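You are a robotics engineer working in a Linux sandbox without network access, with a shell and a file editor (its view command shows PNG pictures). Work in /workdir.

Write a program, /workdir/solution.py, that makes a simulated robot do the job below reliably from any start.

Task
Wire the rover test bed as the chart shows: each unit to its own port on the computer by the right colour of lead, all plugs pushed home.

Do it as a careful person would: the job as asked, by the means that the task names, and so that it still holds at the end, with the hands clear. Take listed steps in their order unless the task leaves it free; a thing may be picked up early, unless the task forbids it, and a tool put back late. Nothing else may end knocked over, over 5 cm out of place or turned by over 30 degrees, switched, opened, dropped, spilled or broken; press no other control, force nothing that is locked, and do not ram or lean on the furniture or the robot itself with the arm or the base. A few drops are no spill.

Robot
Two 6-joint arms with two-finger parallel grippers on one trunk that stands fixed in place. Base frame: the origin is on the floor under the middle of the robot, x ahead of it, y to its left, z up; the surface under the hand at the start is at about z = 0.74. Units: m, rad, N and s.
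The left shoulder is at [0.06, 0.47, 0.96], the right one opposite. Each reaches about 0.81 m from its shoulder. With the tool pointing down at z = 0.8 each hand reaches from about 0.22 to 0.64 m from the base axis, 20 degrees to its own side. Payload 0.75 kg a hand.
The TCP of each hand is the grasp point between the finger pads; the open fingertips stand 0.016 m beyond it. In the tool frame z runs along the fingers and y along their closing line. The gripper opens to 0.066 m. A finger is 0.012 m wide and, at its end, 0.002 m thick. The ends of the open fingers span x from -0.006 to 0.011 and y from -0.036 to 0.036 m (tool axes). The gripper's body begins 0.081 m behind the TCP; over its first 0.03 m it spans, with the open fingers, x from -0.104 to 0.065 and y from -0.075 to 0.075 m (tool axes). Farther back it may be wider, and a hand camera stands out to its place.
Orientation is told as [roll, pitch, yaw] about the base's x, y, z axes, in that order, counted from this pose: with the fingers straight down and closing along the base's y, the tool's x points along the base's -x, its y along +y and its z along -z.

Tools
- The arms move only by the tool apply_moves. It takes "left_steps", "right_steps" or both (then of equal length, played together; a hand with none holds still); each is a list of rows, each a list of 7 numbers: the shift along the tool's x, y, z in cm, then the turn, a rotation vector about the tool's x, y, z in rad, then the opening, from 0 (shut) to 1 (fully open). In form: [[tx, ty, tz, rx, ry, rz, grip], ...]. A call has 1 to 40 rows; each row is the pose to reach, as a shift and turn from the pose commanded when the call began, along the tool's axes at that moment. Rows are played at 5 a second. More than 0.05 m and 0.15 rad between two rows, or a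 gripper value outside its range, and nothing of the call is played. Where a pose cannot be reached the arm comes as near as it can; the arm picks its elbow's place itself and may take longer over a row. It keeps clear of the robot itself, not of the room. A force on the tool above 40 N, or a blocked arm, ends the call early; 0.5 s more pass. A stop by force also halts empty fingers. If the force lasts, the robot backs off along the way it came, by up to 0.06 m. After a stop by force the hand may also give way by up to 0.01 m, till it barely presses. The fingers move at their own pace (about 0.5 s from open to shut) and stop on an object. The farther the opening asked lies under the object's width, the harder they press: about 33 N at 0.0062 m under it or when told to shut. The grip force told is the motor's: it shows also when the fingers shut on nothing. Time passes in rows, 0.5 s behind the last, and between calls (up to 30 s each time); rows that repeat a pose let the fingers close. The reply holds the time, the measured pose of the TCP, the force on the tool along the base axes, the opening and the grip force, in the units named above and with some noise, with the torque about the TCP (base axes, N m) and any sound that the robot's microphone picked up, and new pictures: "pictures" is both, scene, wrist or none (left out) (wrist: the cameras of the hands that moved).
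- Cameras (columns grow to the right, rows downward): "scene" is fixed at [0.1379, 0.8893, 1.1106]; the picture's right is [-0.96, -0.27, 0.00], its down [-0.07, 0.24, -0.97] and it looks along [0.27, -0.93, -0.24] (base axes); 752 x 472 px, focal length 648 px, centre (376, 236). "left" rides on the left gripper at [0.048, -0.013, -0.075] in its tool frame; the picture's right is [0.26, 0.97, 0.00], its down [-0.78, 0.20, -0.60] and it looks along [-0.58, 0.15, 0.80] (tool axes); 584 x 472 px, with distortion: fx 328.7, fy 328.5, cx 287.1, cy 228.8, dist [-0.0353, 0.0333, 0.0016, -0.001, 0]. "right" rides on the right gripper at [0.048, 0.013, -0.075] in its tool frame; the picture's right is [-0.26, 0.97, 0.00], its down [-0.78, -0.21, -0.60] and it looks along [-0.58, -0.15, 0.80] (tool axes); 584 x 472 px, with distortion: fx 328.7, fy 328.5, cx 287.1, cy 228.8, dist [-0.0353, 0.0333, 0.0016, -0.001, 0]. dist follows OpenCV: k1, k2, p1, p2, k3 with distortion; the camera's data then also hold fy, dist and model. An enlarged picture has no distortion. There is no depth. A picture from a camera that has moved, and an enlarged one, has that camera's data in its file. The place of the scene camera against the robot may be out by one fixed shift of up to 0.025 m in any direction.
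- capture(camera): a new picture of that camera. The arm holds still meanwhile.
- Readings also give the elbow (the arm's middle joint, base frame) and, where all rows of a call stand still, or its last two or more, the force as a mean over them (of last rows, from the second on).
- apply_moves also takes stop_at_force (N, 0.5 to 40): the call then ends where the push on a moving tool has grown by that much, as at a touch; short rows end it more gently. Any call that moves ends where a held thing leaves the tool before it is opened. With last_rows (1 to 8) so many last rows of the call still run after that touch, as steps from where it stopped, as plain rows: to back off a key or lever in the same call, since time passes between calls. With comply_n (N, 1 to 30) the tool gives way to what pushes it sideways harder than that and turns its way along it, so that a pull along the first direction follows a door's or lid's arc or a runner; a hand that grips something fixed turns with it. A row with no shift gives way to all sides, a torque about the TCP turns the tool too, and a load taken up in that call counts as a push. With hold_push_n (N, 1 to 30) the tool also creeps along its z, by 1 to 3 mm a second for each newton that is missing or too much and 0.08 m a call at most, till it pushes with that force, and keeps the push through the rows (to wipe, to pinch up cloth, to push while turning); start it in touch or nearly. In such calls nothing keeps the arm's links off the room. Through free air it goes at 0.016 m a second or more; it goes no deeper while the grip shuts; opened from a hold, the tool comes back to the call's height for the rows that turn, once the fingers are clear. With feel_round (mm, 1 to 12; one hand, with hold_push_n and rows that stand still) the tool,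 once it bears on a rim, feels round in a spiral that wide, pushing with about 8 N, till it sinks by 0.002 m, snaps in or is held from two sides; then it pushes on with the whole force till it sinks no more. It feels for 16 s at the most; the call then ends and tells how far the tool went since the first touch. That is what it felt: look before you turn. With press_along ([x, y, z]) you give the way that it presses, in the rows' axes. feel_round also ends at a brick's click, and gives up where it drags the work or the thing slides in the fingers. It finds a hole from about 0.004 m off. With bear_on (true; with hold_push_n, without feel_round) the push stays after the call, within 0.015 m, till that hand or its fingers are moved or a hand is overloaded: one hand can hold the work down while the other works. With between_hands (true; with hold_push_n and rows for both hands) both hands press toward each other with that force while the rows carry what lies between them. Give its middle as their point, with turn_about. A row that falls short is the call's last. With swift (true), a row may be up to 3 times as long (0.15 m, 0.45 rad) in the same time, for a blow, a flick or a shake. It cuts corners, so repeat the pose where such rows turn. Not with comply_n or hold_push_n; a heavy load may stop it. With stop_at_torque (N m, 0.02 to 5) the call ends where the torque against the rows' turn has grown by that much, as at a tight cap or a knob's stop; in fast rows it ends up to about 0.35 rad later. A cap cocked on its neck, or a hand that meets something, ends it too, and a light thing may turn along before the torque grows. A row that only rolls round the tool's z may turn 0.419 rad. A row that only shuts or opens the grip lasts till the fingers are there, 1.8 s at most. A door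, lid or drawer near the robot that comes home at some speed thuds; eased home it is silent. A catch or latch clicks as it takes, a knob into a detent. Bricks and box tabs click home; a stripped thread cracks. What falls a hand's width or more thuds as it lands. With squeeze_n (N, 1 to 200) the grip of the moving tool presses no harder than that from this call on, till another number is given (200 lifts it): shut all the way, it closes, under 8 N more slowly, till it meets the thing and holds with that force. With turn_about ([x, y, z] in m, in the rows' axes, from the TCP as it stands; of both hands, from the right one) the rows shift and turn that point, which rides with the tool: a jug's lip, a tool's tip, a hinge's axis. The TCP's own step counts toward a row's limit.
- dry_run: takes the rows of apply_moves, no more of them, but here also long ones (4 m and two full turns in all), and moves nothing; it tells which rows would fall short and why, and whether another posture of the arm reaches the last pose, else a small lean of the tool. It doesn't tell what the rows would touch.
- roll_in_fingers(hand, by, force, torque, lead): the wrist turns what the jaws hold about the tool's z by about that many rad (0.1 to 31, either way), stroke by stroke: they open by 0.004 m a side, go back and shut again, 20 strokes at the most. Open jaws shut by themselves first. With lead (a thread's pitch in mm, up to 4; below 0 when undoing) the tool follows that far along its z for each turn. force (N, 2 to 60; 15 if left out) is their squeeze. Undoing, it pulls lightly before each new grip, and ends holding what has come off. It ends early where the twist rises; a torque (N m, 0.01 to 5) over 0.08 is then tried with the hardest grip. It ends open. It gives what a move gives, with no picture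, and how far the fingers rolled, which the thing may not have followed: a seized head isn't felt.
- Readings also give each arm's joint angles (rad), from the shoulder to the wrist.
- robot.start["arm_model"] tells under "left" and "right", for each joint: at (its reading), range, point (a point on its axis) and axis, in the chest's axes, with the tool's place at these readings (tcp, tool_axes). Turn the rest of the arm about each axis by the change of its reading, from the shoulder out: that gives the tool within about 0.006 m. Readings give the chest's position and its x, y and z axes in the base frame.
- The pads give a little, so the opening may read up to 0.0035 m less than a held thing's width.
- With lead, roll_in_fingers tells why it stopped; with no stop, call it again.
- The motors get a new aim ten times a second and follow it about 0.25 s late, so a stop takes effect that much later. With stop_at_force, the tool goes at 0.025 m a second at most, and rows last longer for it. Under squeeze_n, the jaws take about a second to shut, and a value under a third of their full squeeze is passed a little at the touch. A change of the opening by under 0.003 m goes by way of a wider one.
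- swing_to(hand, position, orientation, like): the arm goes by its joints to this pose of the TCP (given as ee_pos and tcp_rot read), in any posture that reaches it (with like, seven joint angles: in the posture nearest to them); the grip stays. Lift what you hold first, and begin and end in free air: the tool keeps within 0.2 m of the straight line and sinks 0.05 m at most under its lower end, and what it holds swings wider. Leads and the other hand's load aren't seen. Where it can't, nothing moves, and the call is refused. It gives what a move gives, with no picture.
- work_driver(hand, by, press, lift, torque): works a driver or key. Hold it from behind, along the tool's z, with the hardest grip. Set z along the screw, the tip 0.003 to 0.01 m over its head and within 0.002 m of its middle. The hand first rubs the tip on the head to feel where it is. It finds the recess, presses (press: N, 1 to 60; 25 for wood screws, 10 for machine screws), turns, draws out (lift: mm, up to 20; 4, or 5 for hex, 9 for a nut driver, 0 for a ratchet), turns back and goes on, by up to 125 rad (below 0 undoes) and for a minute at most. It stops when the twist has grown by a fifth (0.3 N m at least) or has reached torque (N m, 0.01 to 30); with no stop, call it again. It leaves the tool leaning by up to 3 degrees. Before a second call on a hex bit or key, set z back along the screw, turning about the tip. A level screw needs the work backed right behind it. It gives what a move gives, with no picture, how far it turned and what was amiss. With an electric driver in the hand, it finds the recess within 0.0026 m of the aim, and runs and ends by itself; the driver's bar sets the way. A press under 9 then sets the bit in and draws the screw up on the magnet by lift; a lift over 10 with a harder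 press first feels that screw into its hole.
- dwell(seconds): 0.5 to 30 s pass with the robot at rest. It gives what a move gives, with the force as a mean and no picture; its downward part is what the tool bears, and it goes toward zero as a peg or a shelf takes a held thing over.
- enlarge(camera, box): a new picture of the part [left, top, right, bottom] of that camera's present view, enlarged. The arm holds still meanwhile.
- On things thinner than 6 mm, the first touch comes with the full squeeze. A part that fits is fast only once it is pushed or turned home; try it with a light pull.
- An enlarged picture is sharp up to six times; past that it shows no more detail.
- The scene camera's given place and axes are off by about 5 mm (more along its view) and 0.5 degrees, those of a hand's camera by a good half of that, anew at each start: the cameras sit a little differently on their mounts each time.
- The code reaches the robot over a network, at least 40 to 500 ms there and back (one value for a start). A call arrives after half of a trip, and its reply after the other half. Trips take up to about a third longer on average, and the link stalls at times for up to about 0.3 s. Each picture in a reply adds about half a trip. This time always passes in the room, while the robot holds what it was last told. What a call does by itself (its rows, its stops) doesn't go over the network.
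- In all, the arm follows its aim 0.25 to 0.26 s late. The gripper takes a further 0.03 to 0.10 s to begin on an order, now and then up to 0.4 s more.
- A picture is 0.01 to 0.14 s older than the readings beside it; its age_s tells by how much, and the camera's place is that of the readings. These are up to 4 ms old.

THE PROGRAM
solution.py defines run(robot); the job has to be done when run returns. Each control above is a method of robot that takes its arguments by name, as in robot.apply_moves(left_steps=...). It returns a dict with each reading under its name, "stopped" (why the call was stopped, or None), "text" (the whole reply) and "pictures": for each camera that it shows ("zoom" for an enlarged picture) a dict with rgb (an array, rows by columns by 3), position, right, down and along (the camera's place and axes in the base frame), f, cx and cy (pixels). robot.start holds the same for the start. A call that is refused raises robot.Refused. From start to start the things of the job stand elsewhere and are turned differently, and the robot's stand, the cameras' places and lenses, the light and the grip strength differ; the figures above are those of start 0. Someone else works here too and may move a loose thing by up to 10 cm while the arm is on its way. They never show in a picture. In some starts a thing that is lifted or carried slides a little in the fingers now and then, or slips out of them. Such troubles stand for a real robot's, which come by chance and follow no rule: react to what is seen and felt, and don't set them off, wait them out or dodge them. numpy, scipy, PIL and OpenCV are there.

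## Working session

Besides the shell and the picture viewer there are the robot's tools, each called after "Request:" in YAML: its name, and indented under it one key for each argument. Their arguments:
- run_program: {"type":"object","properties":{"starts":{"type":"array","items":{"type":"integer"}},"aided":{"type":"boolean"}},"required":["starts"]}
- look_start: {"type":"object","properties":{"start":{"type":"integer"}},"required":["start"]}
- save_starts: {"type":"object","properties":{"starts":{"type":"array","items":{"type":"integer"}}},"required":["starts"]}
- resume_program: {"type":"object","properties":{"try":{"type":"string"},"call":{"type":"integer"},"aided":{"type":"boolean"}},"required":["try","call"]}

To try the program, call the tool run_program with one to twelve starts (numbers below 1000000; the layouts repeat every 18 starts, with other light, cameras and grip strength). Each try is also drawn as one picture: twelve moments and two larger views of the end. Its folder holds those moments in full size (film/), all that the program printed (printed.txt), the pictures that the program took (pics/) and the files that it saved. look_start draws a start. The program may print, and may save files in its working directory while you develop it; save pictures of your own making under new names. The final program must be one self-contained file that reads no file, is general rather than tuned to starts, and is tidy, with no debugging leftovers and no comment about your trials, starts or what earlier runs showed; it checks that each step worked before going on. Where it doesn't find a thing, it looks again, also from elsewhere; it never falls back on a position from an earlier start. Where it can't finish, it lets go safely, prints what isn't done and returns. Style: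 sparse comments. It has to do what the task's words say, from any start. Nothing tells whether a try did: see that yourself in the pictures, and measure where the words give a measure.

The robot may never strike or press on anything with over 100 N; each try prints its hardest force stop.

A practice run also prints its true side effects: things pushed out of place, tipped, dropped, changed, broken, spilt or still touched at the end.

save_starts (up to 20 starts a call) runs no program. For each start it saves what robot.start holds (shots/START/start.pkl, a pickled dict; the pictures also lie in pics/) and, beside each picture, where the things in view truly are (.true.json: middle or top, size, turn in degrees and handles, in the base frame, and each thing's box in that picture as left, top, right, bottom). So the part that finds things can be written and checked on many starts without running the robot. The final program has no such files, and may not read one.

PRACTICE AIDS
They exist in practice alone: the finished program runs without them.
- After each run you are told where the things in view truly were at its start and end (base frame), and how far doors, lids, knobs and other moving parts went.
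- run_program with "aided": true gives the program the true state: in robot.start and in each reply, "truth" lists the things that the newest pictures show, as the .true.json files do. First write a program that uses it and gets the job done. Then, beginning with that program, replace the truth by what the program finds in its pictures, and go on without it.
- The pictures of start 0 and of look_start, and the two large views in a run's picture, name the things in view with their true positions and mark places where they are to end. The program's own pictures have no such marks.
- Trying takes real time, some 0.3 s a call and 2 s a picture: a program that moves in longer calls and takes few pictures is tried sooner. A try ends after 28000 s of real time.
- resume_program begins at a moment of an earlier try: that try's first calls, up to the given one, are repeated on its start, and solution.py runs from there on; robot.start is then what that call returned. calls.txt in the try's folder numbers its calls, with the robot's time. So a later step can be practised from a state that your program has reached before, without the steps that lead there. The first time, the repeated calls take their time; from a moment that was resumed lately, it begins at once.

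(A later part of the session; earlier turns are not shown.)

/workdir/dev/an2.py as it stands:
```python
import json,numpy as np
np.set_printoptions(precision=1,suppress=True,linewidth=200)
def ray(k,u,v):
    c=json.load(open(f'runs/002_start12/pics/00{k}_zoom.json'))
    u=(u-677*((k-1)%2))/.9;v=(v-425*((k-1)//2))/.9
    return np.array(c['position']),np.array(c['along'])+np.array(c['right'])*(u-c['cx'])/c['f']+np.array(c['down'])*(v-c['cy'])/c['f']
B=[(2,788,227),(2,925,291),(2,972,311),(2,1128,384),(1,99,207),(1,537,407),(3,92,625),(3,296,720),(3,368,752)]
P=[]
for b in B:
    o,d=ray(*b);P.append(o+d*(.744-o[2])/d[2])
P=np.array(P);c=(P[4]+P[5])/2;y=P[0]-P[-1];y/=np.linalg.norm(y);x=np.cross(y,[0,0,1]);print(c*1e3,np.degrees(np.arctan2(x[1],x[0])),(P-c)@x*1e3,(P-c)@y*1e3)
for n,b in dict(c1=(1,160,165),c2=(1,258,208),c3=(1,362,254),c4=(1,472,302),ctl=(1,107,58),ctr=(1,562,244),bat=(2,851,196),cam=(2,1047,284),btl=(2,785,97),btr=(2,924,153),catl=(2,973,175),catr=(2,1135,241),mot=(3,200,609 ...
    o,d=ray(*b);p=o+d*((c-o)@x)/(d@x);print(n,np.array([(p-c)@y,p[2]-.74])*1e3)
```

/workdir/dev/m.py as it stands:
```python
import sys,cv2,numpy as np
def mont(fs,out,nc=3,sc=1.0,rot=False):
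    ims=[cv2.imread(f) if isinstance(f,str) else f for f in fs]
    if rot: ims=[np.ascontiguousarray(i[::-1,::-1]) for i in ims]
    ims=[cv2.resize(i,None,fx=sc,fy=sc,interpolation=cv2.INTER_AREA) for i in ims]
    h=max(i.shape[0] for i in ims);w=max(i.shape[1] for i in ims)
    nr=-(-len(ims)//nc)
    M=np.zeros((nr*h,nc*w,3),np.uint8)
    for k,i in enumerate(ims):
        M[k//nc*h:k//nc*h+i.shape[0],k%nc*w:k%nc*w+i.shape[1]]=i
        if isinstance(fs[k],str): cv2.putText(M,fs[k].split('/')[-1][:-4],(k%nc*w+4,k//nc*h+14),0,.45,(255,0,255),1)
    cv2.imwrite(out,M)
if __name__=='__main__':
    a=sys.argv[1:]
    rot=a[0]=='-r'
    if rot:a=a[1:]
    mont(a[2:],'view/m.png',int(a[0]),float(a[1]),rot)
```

View /workdir/view/m.png

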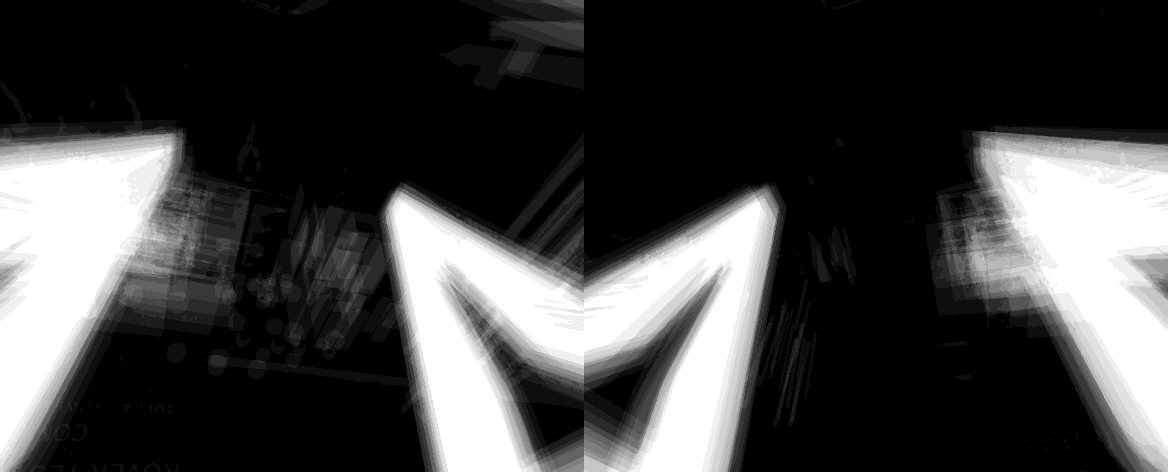

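```bash
cd /workdir; cat >> dev/an2.py <<'E'
print()
for n,b in dict(bbl=(2,930,44),bbr=(2,1068,95),cbr=(2,1276,173),mbr=(3,430,493),rbl=(3,507,522),mast=(2,1141,166),ant=(3,657,606),mot=(3,283,482),hs0=(1,229,66),hs1=(1,503,176),hs2=(1,621,104)).items():
    o,d=ray(*b);p=o+d*(.808-o[2])/d[2];print(n,np.array([(p-c)@x,(p-c)@y])*1e3)
cc=json.load(open('runs/002_start12/pics/000_scene.json'))
for n,(u,v,X) in dict(headTL=(410,148,.03),headBR=(441,178,.03),headTR=(443,160,.03),shaft=(629,238,.045)).items():
    o=np.array(cc['position']);d=np.array(cc['along'])+np.array(cc['right'])*(u-cc['cx'])/cc['f']+np.array(cc['down'])*(v-cc['cy'])/cc['f']
    p=o+d*((c+X*x-o)@x)/(d@x);print(n,np.array([(p-c)@y,p[2]-.74])*1e3)
E
python3 dev/an2.py | tail -15
cat > dev/c_geo.py <<'E'
import itertools

import cv2
import numpy as np
from scipy.spatial.transform import Rotation

# Lengths are in mm, angles in rad, poses are 4x4 matrices.
DEG = np.pi / 180
EX, EY, EZ = np.eye(3)


def pose(shift=(0, 0, 0), turn=(0, 0, 0)):
    T = np.eye(4)
    turn = np.asarray(turn, float)
    T[:3, :3] = turn if turn.ndim == 2 else cv2.Rodrigues(turn)[0]
    T[:3, 3] = shift
    return T


def inverse(T):
    return pose(-T[:3, :3].T @ T[:3, 3], T[:3, :3].T)


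def apply(T, points):
    return np.asarray(points, float) @ T[:3, :3].T + T[:3, 3]


def rotvec(T):
    return Rotation.from_matrix(T[:3, :3]).as_rotvec()


def offset(T):
    return np.r_[T[:3, 3], rotvec(T)]


def moved(T, by):
    return T @ pose(by[:3], by[3:6])


def unit(v):
    return v / np.maximum(np.linalg.norm(v, axis=-1, keepdims=True), 1e-9)


def wrap(angle):
    return (angle + np.pi) % (2 * np.pi) - np.pi


def heading(T):
    return np.arctan2(T[1, 0], T[0, 0])


def between(A, B, t):
    return moved(A, t * offset(inverse(A) @ B))


def weights(*sigmas):
    return np.diag(1 / np.array(sigmas, float) ** 2)


E
cat > dev/c_view.py <<'E'
class View:
    """A picture without distortion."""

    def __init__(self, picture):
        self.f = float(picture["f"])
        self.centre = np.array([picture["cx"], picture["cy"]], float)
        rgb = np.ascontiguousarray(picture["rgb"])
        self.size = np.array(rgb.shape[1::-1])
        if picture.get("dist") is not None:
            ideal = np.array([[self.f, 0, self.centre[0]], [0, self.f, self.centre[1]], [0, 0, 1]])
            real = ideal.copy()
            real[1, 1] = picture.get("fy", self.f)
            maps = cv2.initUndistortRectifyMap(real, np.array(picture["dist"], float), None, ideal,
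                                               tuple(self.size.tolist()), cv2.CV_32FC1)
            rgb = cv2.remap(rgb, *maps, cv2.INTER_CUBIC, borderMode=cv2.BORDER_REPLICATE)
        self.rgb = cv2.GaussianBlur(rgb.astype(np.float32), (0, 0), 0.6)
        self.grey = np.log(self.rgb.mean(2) + 15)

    def project(self, points):
        return points[..., :2] / np.maximum(points[..., 2:], 5.0) * self.f + self.centre

    def rays(self, pixels):
        flat = (np.asarray(pixels, float) - self.centre) / self.f
        return np.concatenate([flat, np.ones_like(flat[..., :1])], -1)

    def inside(self, pixels, margin=3):
        return ((pixels >= margin) & (pixels <= self.size - 1 - margin)).all(-1)


def sample(image, pixels):
    flat = np.clip(pixels, -9999, 9999).reshape(-1, 2).astype(np.float32)
    grid = np.pad(flat, ((0, 1024 - len(flat) % 1024), (0, 0))).reshape(-1, 1024, 2)
    values = cv2.remap(image, grid, None, cv2.INTER_LINEAR, borderMode=cv2.BORDER_REPLICATE)
    return values.reshape((-1,) + image.shape[2:])[:len(flat)].reshape(pixels.shape[:-1] + image.shape[2:])


# An outline has one row per edge point: place, direction of the edge, direction to its brighter side, kind.
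STEP, LINE, EITHER = 0, 1, 2


def segment(a, b, bright, kind=STEP, spacing=1.5):
    a, b = np.array(a, float), np.array(b, float)
    n = max(2, int(np.linalg.norm(b - a) / spacing))
    places = a + (np.arange(n)[:, None] + 0.5) / n * (b - a)
    return np.c_[places, np.tile(np.r_[unit(b - a), bright, kind], (n, 1))]


def in_picture(view, T, outline):
    points = apply(T, outline[:, :3])
    plane = np.cross(points, outline[:, 3:6] @ T[:3, :3].T)
    side = np.sign((plane * (outline[:, 6:9] @ T[:3, :3].T)).sum(1, keepdims=True))
    return points, view.project(points), unit(plane[:, :2] * side)


def find_edges(image, pixels, normals, kinds, reach, least):
    """Distance along each normal to the best edge within reach, and that edge's weight."""
    span = int(np.ceil(np.max(reach))) + 3
    steps = np.arange(-span, span + 1)
    across = normals[:, ::-1] * [1, -1]
    grid = pixels[:, None] + steps[:, None] * normals[:, None]
    profile = np.mean([sample(image, grid + k * across[:, None]) for k in (-2, -1, 0, 1, 2)], 0)
    slope = (profile[:, 3:-1] - profile[:, 1:-3]) * 0.6 + (profile[:, 4:] - profile[:, :-4]) * 0.3
    dip = (profile[:, 4:] + profile[:, :-4]) / 2 - profile[:, 2:-2]
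    kinds = kinds[:, None]
    answer = np.where(kinds == STEP, slope, np.where(kinds == LINE, dip, np.abs(slope)))
    steps, mid = steps[3:-3], answer[:, 1:-1]
    peak = (mid >= answer[:, 2:]) & (mid > answer[:, :-2]) & (mid > least)
    near = np.exp(-(steps / np.reshape(reach, (-1, 1))) ** 2)
    best = np.argmax(peak * mid * near, 1)
    row = np.arange(len(best))
    a, b, c = (answer[row, best + k] for k in range(3))
    distance = steps[best] + np.clip(0.5 * (a - c) / np.minimum(a - 2 * b + c, -1e-9), -1, 1)
    return distance, peak[row, best] * np.clip(b / (3 * least), 0, 1)


def edge_jacobian(view, T, outline, points, normals):
    slope = np.c_[normals, -(normals * points[:, :2]).sum(1) / points[:, 2]] * view.f / points[:, 2:]
    slope = slope @ T[:3, :3]
    return np.c_[slope, np.cross(outline[:, :3], slope)]


E
cat > dev/an7.py <<'E'
import json,pickle,glob
exec(open('dev/c_geo.py').read()+open('dev/c_view.py').read())
from scipy.optimize import least_squares
from m import mont
np.set_printoptions(precision=3,suppress=True,linewidth=200)
def load(run,n):
    f=glob.glob(f'runs/{run:03d}_*/pics/{n:03d}_*.png')[0];c=json.load(open(f[:-4]+'.json'));c['rgb']=cv2.imread(f)[...,::-1];return c
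def mount(s):
    R=Rotation.from_matrix(np.array([[.2558*s,.9667,0],[-.7754,.2052*s,-.597],[-.5772,.1527*s,.8022]]).T).as_matrix()
    return pose((48.2,-12.8*s,-74.7),R)
W={41:65.9,43:49.9,46:33.1,48:17.2,42:65.9,44:49.9,47:33.1,49:17.2,91:65.9,93:49.9,95:33.1,97:17.2,92:65.9,94:49.9,96:33.1,99:17.2}
V={n:View(load(4,n)) for n in W}
def model(p,w):
    xa,xb,zb,ya,yb,k1,k0,th,k2,k3,sc=p[:11];o=[]
    for g in(1,-1):
        P=lambda x,y,z:np.array((x,g*(w*sc/2+y),z))
        A=P(xa,ya,16);B=P(xb,yb,zb);C=P(xa,ya+th,16);F=P(xb-40*k1,yb+40*k0,zb-40);D=P(xa+25*k2,ya+th+25*k3,-9)
        for a,b,n,N in((A,B,(0,-g,.3),10),(B,F,(-.3,-g,0),25),(C,D,(1,0,0),20)):
            o.append(segment(a+.08*(b-a),b+.08*(a-b),n,STEP,np.linalg.norm(b-a)*.84/(N+.5)))
    return np.vstack(o)
p=np.r_[10,0,16,-.5,-.5,.346,.115,1.2,.2,.44,1,0,-1,0,0,0,0,0,0,2,0,0,0]
sig=np.r_[.01,5,3,3,3,1,1,2,1,1,.05,[2,2,2,.005,.005,.005]*2];p0=p.copy();p0[11:]=0;p0[0]=10.5
def T(p,n):
    s=1 if n<60 else -1;d=p[11:17] if s>0 else p[17:23]
    return inverse(pose(d[:3])@mount(s)@pose(turn=d[3:]))
for reach in(14,10,6,4,3):
    obs=[]
    for n,v in V.items():
        o=model(p,W[n]);_,u,nn=in_picture(v,T(p,n),o);d,w=find_edges(v.grey,u,nn,o[:,9],reach,.08);obs.append((n,u+d[:,None]*nn,nn,w*v.inside(u)))
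    f=lambda p:np.concatenate([((V[n].project(apply(T(p,n),model(p,W[n])[:,:3]))-u)*nn).sum(1)*w for n,u,nn,w in obs]+[(p-p0)/sig*.5])
    r=least_squares(f,p,loss='soft_l1',f_scale=reach/5,x_scale=sig);p=r.x
print(p[:11],p[11:],np.median(abs(r.fun)))
ims=[]
for n in(41,49,96):
    im=(255*(V[n].rgb[...,::-1]/255)**.5).astype('u1').copy()
    for u in V[n].project(apply(T(p,n),model(p,W[n])[:,:3])):cv2.circle(im,tuple((u*8).astype(int)),8,(0,0,255),-1,16,3)
    ims.append(im)
mont(ims,'view/m.png',3,.85)
E
python3 dev/an7.py
```

```text
bbl [ 87.6 336.4]
bbr [ 88.8 252.6]
cbr [ 89.6 137.8]
mbr [  87.5 -225.4]
rbl [  87.7 -255.5]
mast [ 55.4 181.4]
ant [  69.4 -317.1]
mot [  54.3 -180.8]
hs0 [29.5 63.5]
hs1 [ 29.9 -57.1]
hs2 [107.8 -57.9]
headTL [207.8 162.4]
headBR [137.6 128.7]
headTR [135.3 160.8]
shaft [-179.9  131.8]
[10.5    1.083 15.682 -0.128 -0.248  0.359  0.101  1.765  0.203  0.437  0.974] [ 0.397 -1.457  2.183  0.005  0.012  0.     2.207 -0.318 -0.907 -0.005  0.001 -0.003] 0.1165748724508974
```

View /workdir/view/m.png

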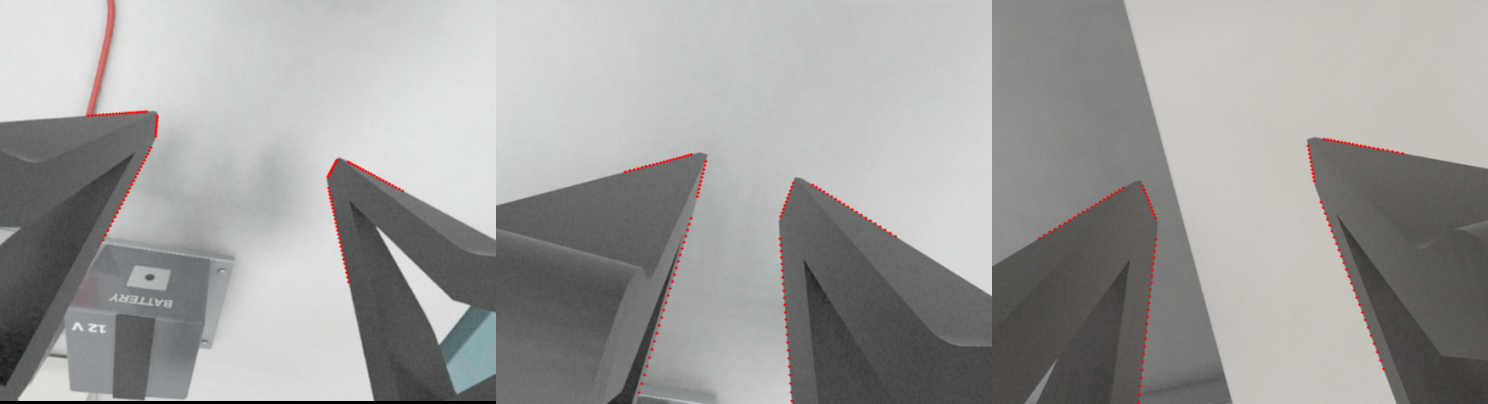

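```bash
cd /workdir; sed -i 's/1,1,2,1,1,.05,/1,1,2,1,1,.0001,/' dev/an7.py; python3 dev/an7.py
cat > dev/base.py <<'E'
import json,pickle,glob,sys,time,os
from m import mont
import numpy as np,cv2
np.set_printoptions(precision=2,suppress=True,linewidth=220)
def load(run,n,cam='*'):
    f=[x for x in glob.glob(f'runs/{run:03d}_*/pics/{n:03d}_{cam}.png') if cam=='scene' or 'scene' not in x][0];c=json.load(open(f[:-4]+'.json'));c['rgb']=cv2.imread(f)[...,::-1];c['file']=f;return c
def bright(v): return (255*(v.rgb[...,::-1].clip(0)/255)**.6).astype('u1').copy()
def dots(im,u,col=(0,0,255),r=7):
    for x in np.clip(u,-999,9999):cv2.circle(im,tuple((x*8).astype(int).tolist()),r,col,-1,16,3)
E
cat > dev/an8.py <<'E'
from base import *
exec(open('dev/c_geo.py').read()+open('dev/c_view.py').read())
from scipy.optimize import least_squares
def box_outline(eye, low, high, radius, kind, spacing):
    middle, half = (np.add(low, high)) / 2, np.subtract(high, low) / 2 - radius
    rows = [np.zeros((0, 10))]
    for k, a, b, way in itertools.product(range(3), (1, -1), (1, -1), (1, -1)):
        along, u, v = np.roll(np.eye(3), -k, 0) * [[1], [a], [b]]
        core = middle + (u + v) * half
        to_eye = np.array([u, v]) @ (eye - core)
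        angle = np.arctan2(to_eye[1], to_eye[0]) + way * np.arccos(min(1, radius / np.linalg.norm(to_eye)))
        if min(np.cos(angle), np.sin(angle)) >= 0:
            out = u * np.cos(angle) + v * np.sin(angle)
            rows.append(segment(core + out * radius - along * half, core + out * radius + along * half, out, kind, spacing(2*half[k])))
    return np.vstack(rows)
P0=dict(zs=35.5,bw=14,bh=10.5,lw=14.2,lh=10.7,px=-2,pz=6,ut=68,ct=70,uw=44,cw=100,y1=180,y2=295,ud=90,cd=120,rw=6.7,rh=4.4,sw=6.6,sh=2.8,rr=3.15,hx=.3,bx=-.1,bw2=43,t0=53,t1=59.5,r=2.5)
S0=dict(P0);S0={k:1 for k in P0};S0.update(y1=5,y2=5,cd=5,ud=5,r=.5)
def sg(a,b,n,k,N): return segment(a,b,n,k,np.linalg.norm(np.subtract(a,b))/(N+.5))
def rect(x,y,z,w,h,sign,kind,cut,N):
    o=[]
    for s in(1,-1):
        o.append(sg((x,y+s*w,z-h+cut),(x,y+s*w,z+h-cut),EY*s*sign,kind,N));o.append(sg((x,y-w+cut,z+s*h),(x,y+w-cut,z+s*h),EZ*s*sign,kind,N))
    return o
def model(p,eye):
    g=type('G',(),dict(zip(P0,p)));o=[]
    for y,t,dark in((g.y2,'o',1),(g.y1,'r',0),(69,'r',1),(23,'o',1),(-23,'s',1),(-69,'o',1),(-g.y1,'o',0),(-g.y2,'s',0)):
        o+=rect(g.bx,y,g.zs,g.bw,g.bh,-1,STEP,2,12) if dark else rect(g.bx,y,g.zs,g.lw,g.lh,1,LINE,2,12)
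        if t=='o':
            a=np.arange(16)*np.pi/8;n=np.c_[0*a,np.cos(a),np.sin(a)];o.append(np.c_[n*g.rr+(g.hx,y,g.zs),np.cross(n,EX),n,0*a])
        else:o+=rect(g.hx,y,g.zs,*((g.rw,g.rh) if t=='r' else (g.sw,g.sh)),1,STEP,.7,5)
    o.append(sg((g.px,-350,0),(g.px,350,0),-EZ,STEP,120))
    B=[(g.y2,g.bw2,g.ut,g.ud,STEP),(g.y1,g.uw,g.ut,g.ud,EITHER),(0,g.cw,g.ct,g.cd,STEP),(-g.y1,g.uw,g.ut,g.ud,EITHER),(-g.y2,g.bw2,g.ut,g.ud,EITHER)]
    for y,w,t,d,k in B:o.append(box_outline(eye,(0,y-w,g.pz),(d,y+w,t),g.r,k,lambda L:L/20.5))
    o=np.vstack(o);vis=np.ones(len(o),bool)
    for y,w,t,d,k in B:
        D=eye-o[:,:3];a=(np.array([2,y-w+2,0])-o[:,:3])/D;b=(np.array([d-2,y+w-2,t-2])-o[:,:3])/D
        vis&=~(np.minimum(a,b).max(1).clip(0)<np.maximum(a,b).min(1))
    return o,vis
def mount(s):
    R=Rotation.from_matrix(np.array([[.2558*s,.9667,0],[-.7754,.2052*s,-.597],[-.5772,.1527*s,.8022]]).T).as_matrix()
    return pose((48.2,-12.8*s,-74.7),R)
def fmask(v,s):
    m=np.zeros(v.size[::-1],'u1')
    for g in(1,-1):
        P=np.array([(10,0,16),(0,0,16),(10,2,16),(-22,6,-44),(22,6,-44),(22,28,-44),(-22,28,-44),(22,60,-44),(-22,60,-44),(-40,8,-50),(-40,60,-50)])*[1,g,1]+[0,g*33,0]
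        cv2.fillConvexPoly(m,cv2.convexHull(v.project(apply(inverse(mount(s)),P)).astype('i4')),1)
    return cv2.dilate(m,np.ones((25,25),'u1')).astype('f4')
def camT(c): return pose(np.array(c['position'])*1e3,Rotation.from_matrix(np.array([c['right'],c['down'],c['along']]).T).as_matrix())
if __name__=='__main__':
  p=np.array(list(P0.values()),float);p00=p.copy();ps=np.array(list(S0.values()),float)
  c=load(4,14);Tc=camT(c);Tb=pose((-121.9,14.85,111.),pose(turn=np.radians([3.,-2.85,1.32]))[:3,:3]@Tc[:3,:3])
  bed=pose(turn=(0,0,-3*DEG));E=pose(turn=(inverse(Tc)@bed@Tb)[:3,:3]);bed[:3,3]=Tc[:3,3]-(bed@Tb)[:3,3];print(bed[:3,3])
  items=[]
  for n in [2,4,5,6,7,8,9,10,12,13,14,15,16,17,18,19,21,22,23,24,25,26,27,28,30,31,32,33,34,35,36,37,39,40,56,58,59,60,61,62,63,64,66,67,68,69,70,71,72,73,75,76,77,78,79,80,81,82,84,85,86]:
    c=load(4,n);v=View(c);s=1 if n<55 else -1;fm=fmask(v,s)
    T=inverse(camT(c)@(E if s>0 else np.eye(4)))@bed
    o,vis=model(p,inverse(T)[:3,3]);pts,u,nn=in_picture(v,T,o);ok=vis&(pts[:,2]>30)&v.inside(u,-30)&(o[:,9]!=LINE)
    g=cv2.GaussianBlur(v.grey,(0,0),3);G=np.dstack(np.gradient(g)[::-1])*(1-fm)[...,None];G/=np.linalg.norm(G,axis=2,keepdims=True)+.02
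    best=None
    for ro,dx in itertools.product(np.radians([-6,-4,-2,0,2,4,6]),(-10,-5,0,5,10)):
        T2=pose((0,0,dx),(0,0,ro))@T;pts,u,nn=in_picture(v,T2,o[ok]);sh=np.mgrid[-20:21:1.3,-20:21:1.3,0:1].reshape(3,-1).T
        U=v.project(pts+sh[:,None]);a=(sample(G,U)*nn).sum(2)*v.inside(U);sc=np.where(o[ok,9]==EITHER,abs(a),a).sum(1);k=sc.argmax()
        if best is None or sc[k]>best[0]:best=(sc[k],pose(sh[k])@T2)
    T=best[1]
    for reach in(14,10,8,6,4,3):
        o,vis=model(p,inverse(T)[:3,3]);pts,u,nn=in_picture(v,T,o);d,w=find_edges(v.grey,u,nn,o[:,9],reach,.04);w=w*vis*v.inside(u)*(sample(fm,u)<.5)*(pts[:,2]>30)
        J=edge_jacobian(v,T,o,pts,nn);x=np.zeros(6)
        for it in range(8):
            W=w/(1+((d-J@x)/(reach/4))**2);x=np.linalg.solve(J.T@(W[:,None]*J)+weights(10,10,10,.05,.05,.05),J.T@(W*d))
        T=moved(T,x)
    items.append([n,v,fm,T,camT(c)]);print(n,int((W>.3).sum()),int((w>0).sum()),end='; ')
  pickle.dump([(i[0],i[3],i[4]) for i in items],open('dev/ba0.pkl','wb'))
  ims=[]
  for n,v,fm,T,_ in items:
    if n in(2,7,16,33,56,72):
        im=bright(v);o,vis=model(p,inverse(T)[:3,3]);u=v.project(apply(T,o[:,:3]));dots(im,u[vis&(sample(fm,u)<.5)]);ims.append(im)
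  mont(ims,'view/m.png',3,.85,True)
E
time python3 dev/an8.py
```

```text
[10.5    0.831 15.678 -0.132 -0.254  0.359  0.101  1.816  0.203  0.437  1.   ] [ 1.43  -1.822 -0.208  0.005  0.012  0.     3.294  0.03  -3.37  -0.005  0.001 -0.003] 0.11844714527691119
[486.56  85.79 751.9 ]
2 290 343; 4 151 214; 5 91 146; 6 143 222; 7 84 148; 8 166 211; 9 97 153; 10 158 245; 12 108 169; 13 184 230; 14 110 172; 15 186 210; 16 118 171; 17 175 213; 18 125 172; 19 196 216; 21 128 186; 22 272 281; 23 218 252; 24 278 291; 25 237 272; 26 271 312; 27 218 260; 28 217 266; 30 165 205; 31 212 249; 32 161 218; 33 224 266; 34 138 180; 35 193 252; 36 124 183; 37 220 259; 39 162 212; 40 138 159; 56 352 375; 58 208 246; 59 147 193; 60 175 236; 61 133 183; 62 139 186; 63 132 175; 64 168 210; 66 116 173; 67 147 209; 68 89 166; 69 161 221; 70 151 204; 71 198 230; 72 94 177; 73 240 304; 75 151 219; 76 204 339; 77 174 246; 78 213 303; 79 156 196; 80 237 296; 81 183 234; 82 280 301; 84 217 255; 85 284 297; 86 222 264; 
real	1m36.567s
user	1m36.847s
sys	0m3.475s
```

View /workdir/view/m.png

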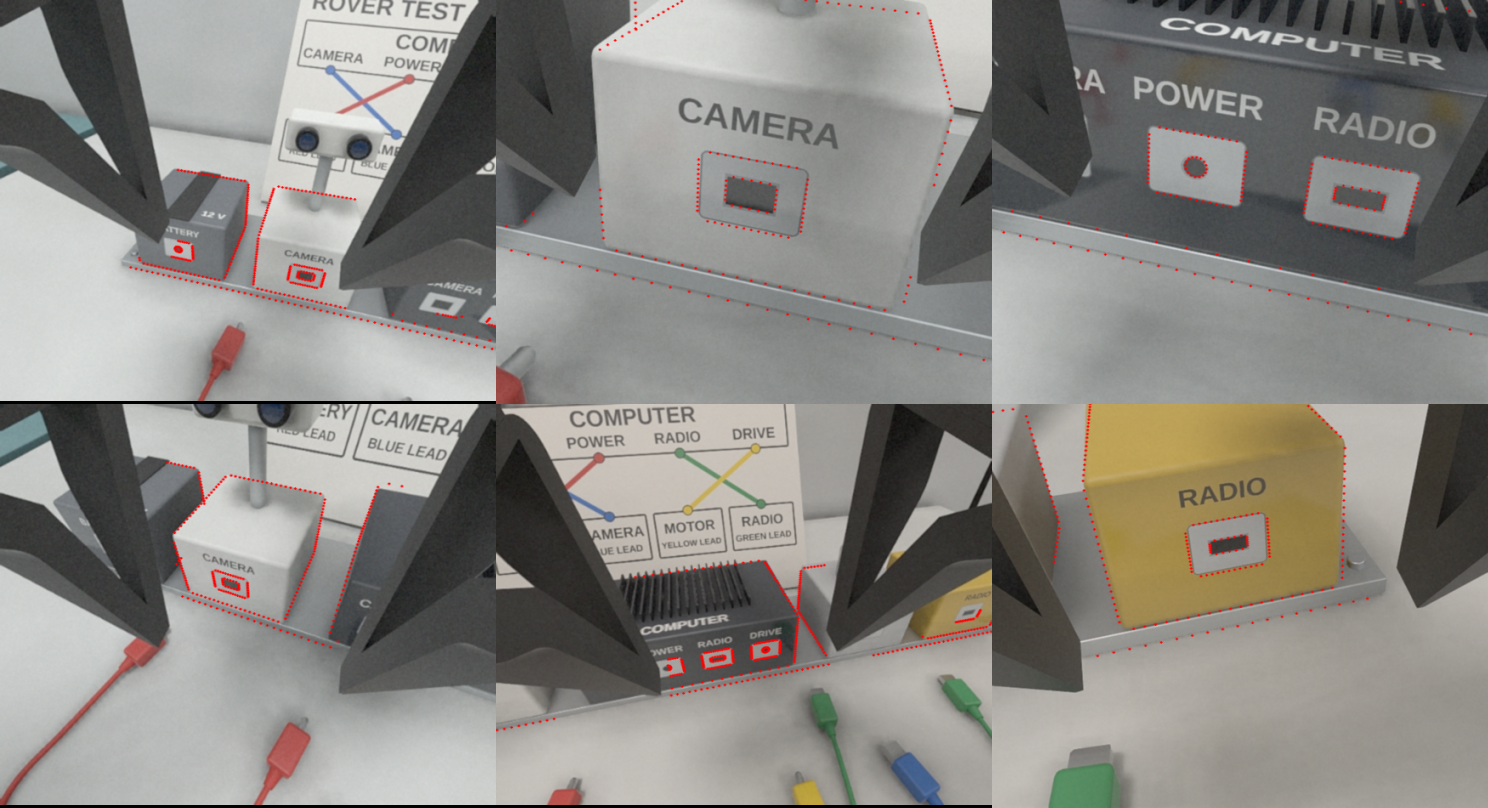

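```bash
cd /workdir; sed -i 's/(g.px,350,0),-EZ,STEP,120/(g.px,350,0),-EZ,LINE,120/' dev/an8.py; cat > dev/an9.py <<'E'
from an8 import *
P0.update(px=-1,pz=5,zs=34.5,ut=67,ct=69)
p=np.array(list(P0.values()),float);p00=p.copy();ps=np.array(list(S0.values()),float)*2
items=[]
for n,T,Tc in pickle.load(open('dev/ba0.pkl','rb')):
    v=View(load(4,n));items.append([n,v,fmask(v,1 if n<55 else -1),T,Tc])
N=len(p)
for reach in(12,10,8,6,5,4,4,3,3):
    D=[]
    for n,v,fm,T,_ in items:
        eye=inverse(T)[:3,3];o,vis=model(p,eye);pts,u,nn=in_picture(v,T,o);d,w=find_edges(v.grey,u,nn,o[:,9],reach,.04);w=w*vis*v.inside(u)*(sample(fm,u)<.5)*(pts[:,2]>30)
        J=edge_jacobian(v,T,o,pts,nn);Jp=np.zeros((len(o),N))
        for k in range(N):
            q=p.copy();q[k]+=1e-4;o2=model(q,eye)[0]
            if len(o2)==len(o):Jp[:,k]=((o2-o)[:,:3]*J[:,:3]).sum(1)/1e-4
        D.append((J,Jp,d,w*(1 if v.f>400 else .3)))
    x=np.zeros(N+6*len(D))
    for it in range(6):
        H=np.zeros((len(x),)*2);b=np.zeros(len(x));H[:N,:N]=np.diag(1/ps**2);b[:N]=(p00-p)/ps**2;rs=[]
        for i,(J,Jp,d,w) in enumerate(D):
            ix=np.r_[:N,N+6*i:N+6*i+6];A=np.c_[Jp,J];r=d-A@x[ix];W=w/(1+(r/(reach/5))**2);H[np.ix_(ix,ix)]+=A.T@(W[:,None]*A);b[ix]+=A.T@(W*d);H[np.ix_(ix[N:],ix[N:])]+=weights(10,10,10,.05,.05,.05);rs.append(np.median(abs(r[w>0])))
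        x=np.linalg.solve(H,b)
    p+=x[:N]
    for i,it in enumerate(items):it[3]=moved(it[3],x[N+6*i:N+6*i+6])
print({k:round(float(v),2) for k,v in zip(P0,p)},np.round(rs,1))
pickle.dump([(i[0],i[3],i[4]) for i in items],open('dev/ba1.pkl','wb'))
for n,v,fm,T,Tc in items:
    s=1 if n<55 else -1
    tool=Tc@inverse(mount(s));tb=inverse(T)@inverse(mount(s));B=Tc@T
    print(n,tool[:3,3].round(0),(pose((512,88,740),(0,0,-3*DEG))@tb)[:3,3]-tool[:3,3],rotvec(B)/DEG)
E
time python3 dev/an9.py
```

```text
{'zs': 34.84, 'bw': 13.85, 'bh': 10.87, 'lw': 13.84, 'lh': 10.83, 'px': 1.07, 'pz': 2.01, 'ut': 69.03, 'ct': 70.96, 'uw': 43.94, 'cw': 99.75, 'y1': 179.94, 'y2': 294.87, 'ud': 90.67, 'cd': 110.7, 'rw': 6.5, 'rh': 4.5, 'sw': 6.62, 'sh': 2.83, 'rr': 3.18, 'hx': -0.28, 'bx': 0.02, 'bw2': 43.81, 't0': 53.0, 't1': 59.5, 'r': 3.3} [0.2 0.2 0.2 0.2 0.2 0.4 0.1 0.1 0.2 0.2 0.2 0.2 0.1 0.1 0.1 0.1 0.1 0.2 0.2 0.1 0.1 0.2 0.1 0.2 0.1 0.1 0.2 0.2 0.1 0.3 0.1 0.2 0.1 0.2 0.1 0.1 0.1 0.1 0.1 0.1 0.1 0.1 0.1 0.1 0.1 0.2 0.1 0.1 0.1 0.2 0.2 0.3 0.2 0.2
 0.1 0.2 0.1 0.1 0.1 0.1 0.1]
2 [380. 298. 905.] [38.1  10.59 -4.28] [-0.99  0.07  1.65]
4 [448. 300. 815.] [38.6   5.83 -4.79] [-1.1   0.09  1.65]
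5 [449. 300. 815.] [38.93  5.61 -5.02] [-1.07 -0.08  1.58]
6 [448. 259. 816.] [36.52  5.75 -5.06] [-1.1   0.08  1.65]
7 [448. 259. 816.] [36.59  5.55 -4.98] [-1.1  -0.14  1.56]
8 [446. 214. 816.] [ 29.49   5.49 -12.59] [-1.57  7.11  1.2 ]
9 [447. 214. 816.] [34.1   6.01 -4.54] [-1.07 -0.11  1.59]
10 [444. 165. 815.] [31.41  6.28 -4.49] [-1.1   0.11  1.6 ]
12 [444. 164. 815.] [31.86  6.2  -4.43] [-1.04 -0.28  1.56]
13 [441. 120. 815.] [28.71  6.39 -3.98] [-0.87 -0.13  1.39]
14 [441. 120. 815.] [28.69  6.29 -4.33] [-1.04  0.04  1.56]
15 [439.  85. 816.] [27.17  6.27 -4.33] [-1.14  0.06  1.17]
16 [439.  85. 816.] [27.11  6.52 -4.45] [-1.12  0.01  1.49]
17 [438.  50. 814.] [25.47  6.84 -4.26] [-1.07 -0.06  1.39]
18 [438.  50. 814.] [25.4   6.85 -4.31] [-1.07 -0.05  1.51]
19 [435.   4. 814.] [23.02  6.77 -4.39] [-1.21 -0.01  1.3 ]
21 [435.   4. 814.] [23.    6.73 -4.36] [-1.17 -0.14  1.34]
22 [393.   2. 869.] [22.88 10.78 -4.43] [-0.29  0.17  1.75]
23 [393.   1. 869.] [24.23  9.77 -4.06] [-0.6  -0.48  1.51]
24 [396.  48. 858.] [25.59 10.03 -4.68] [-0.42  0.12  1.74]
25 [396.  48. 858.] [26.36  9.59 -4.37] [-0.52 -0.28  1.61]
26 [398.  82. 860.] [27.35 10.03 -4.94] [-0.46  0.13  1.84]
27 [398.  82. 860.] [28.49  9.3  -4.46] [-0.58 -0.46  1.61]
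28 [400. 117. 861.] [29.03 10.01 -4.69] [-0.51  0.08  1.89]
30 [400. 117. 861.] [29.79  9.77 -4.25] [-0.38 -0.4   1.71]
31 [404. 161. 862.] [31.64  9.63 -5.52] [-0.62  0.28  1.75]
32 [404. 161. 862.] [33.03  9.08 -4.21] [-0.64 -0.74  1.6 ]
33 [406. 210. 864.] [34.37 10.15 -6.92] [-0.5   0.64  1.95]
34 [406. 210. 864.] [35.42  9.42 -4.39] [-0.44 -0.62  1.82]
35 [409. 254. 864.] [36.75  8.97 -5.73] [-0.67  0.33  1.74]
36 [409. 254. 864.] [37.95  8.87 -4.64] [-0.62 -0.67  1.73]
37 [412. 300. 866.] [38.95  9.12 -4.78] [-0.56  0.05  1.8 ]
39 [412. 300. 866.] [40.23  8.7  -4.16] [-0.62 -0.75  1.72]
40 [362. 417. 858.] [44.84 11.78 -4.26] [-0.53 -0.23  1.76]
56 [371.  59. 915.] [26.55  3.33 -5.06] [ 2.09 -1.9  -2.2 ]
58 [414.  61. 841.] [26.96  0.96 -5.7 ] [ 2.21 -1.92 -1.84]
59 [414.  61. 841.] [27.21  0.94 -5.6 ] [ 2.17 -2.11 -1.74]
60 [412.  25. 828.] [25.35  0.49 -5.  ] [ 2.17 -1.82 -1.29]
61 [412.  25. 828.] [25.98  0.57 -4.86] [ 2.23 -2.22 -1.16]
62 [410.  -9. 829.] [23.51 -0.   -5.18] [ 2.14 -1.56 -1.07]
63 [410. -10. 829.] [23.99  0.2  -4.89] [ 2.26 -1.97 -0.99]
64 [408. -55. 831.] [21.85 -0.01 -5.68] [ 2.15 -1.31 -0.77]
66 [408. -55. 831.] [21.39  0.42 -5.29] [ 2.35 -1.52 -0.66]
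67 [ 406. -104.  834.] [18.57  0.08 -4.77] [ 2.19 -1.54 -0.71]
68 [ 406. -104.  834.] [18.89  0.15 -4.77] [ 2.13 -1.73 -0.55]
69 [ 403. -148.  835.] [16.38 -0.12 -5.63] [ 2.22 -1.15 -0.66]
70 [ 403. -148.  835.] [15.83  0.59 -4.94] [ 2.21 -1.3  -0.41]
71 [ 401. -193.  836.] [13.93  0.97 -5.16] [ 2.   -1.3  -0.34]
72 [ 400. -193.  836.] [14.05  1.03 -4.82] [ 2.12 -1.55 -0.32]
73 [ 361. -196.  892.] [11.98  7.96 -2.99] [ 0.06 -1.78 -1.67]
75 [ 361. -196.  892.] [12.83  7.27 -1.29] [-0.01 -2.43 -1.84]
76 [ 369. -154.  898.] [14.25  7.73 -3.29] [ 0.47 -1.6  -1.72]
77 [ 369. -154.  898.] [15.16  7.38 -1.01] [ 0.46 -2.38 -1.77]
78 [ 372. -108.  898.] [16.98  6.1  -2.82] [ 0.51 -1.73 -1.87]
79 [ 372. -108.  898.] [18.2   5.92 -0.91] [ 0.59 -2.53 -1.94]
80 [375. -58. 897.] [19.86  6.15 -2.16] [ 0.85 -1.84 -2.  ]
81 [375. -58. 897.] [20.87  5.16 -0.78] [ 0.68 -2.49 -2.16]
82 [378. -11. 899.] [22.9   4.75 -1.71] [ 0.83 -1.98 -2.42]
84 [378. -11. 899.] [23.84  4.7  -1.02] [ 0.85 -2.45 -2.4 ]
85 [380.  17. 898.] [24.46  2.99 -2.38] [ 0.94 -2.05 -2.92]
86 [380.  17. 898.] [25.82  3.4  -1.21] [ 0.92 -2.43 -2.84]
real	1m45.744s
user	1m47.216s
sys	0m0.560s
```

```bash
cd /workdir; cat > dev/an10.py <<'E'
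from an8 import *
B={n:T for n,T,_ in pickle.load(open('dev/ba1.pkl','rb'))}
ims=[]
for n,y in((14,23),(27,23),(7,180),(34,180),(72,-295),(68,-180),(77,-180),(39,295)):
    v=View(load(4,n));T=B[n];e=inverse(T)[:3,3]
    ys,zs=np.meshgrid(np.arange(y+22,y-22,-.125),np.arange(75,-12,-.125))
    o=sample(bright(v),v.project(apply(T,np.dstack([0*ys,ys,zs])))).copy()
    for z in range(70,-10,-5):cv2.line(o,(0,(75-z)*8),(12,(75-z)*8),(0,0,255));cv2.putText(o,f'{z}',(14,(75-z)*8+4),0,.4,(0,0,255))
    cv2.putText(o,f'{n} {e[0]:.0f} {e[2]:.0f}',(60,15),0,.5,(255,0,255));ims.append(o)
mont(ims,'view/m.png',4,1)
E
python3 dev/an10.py
```

```text
(no output)
```

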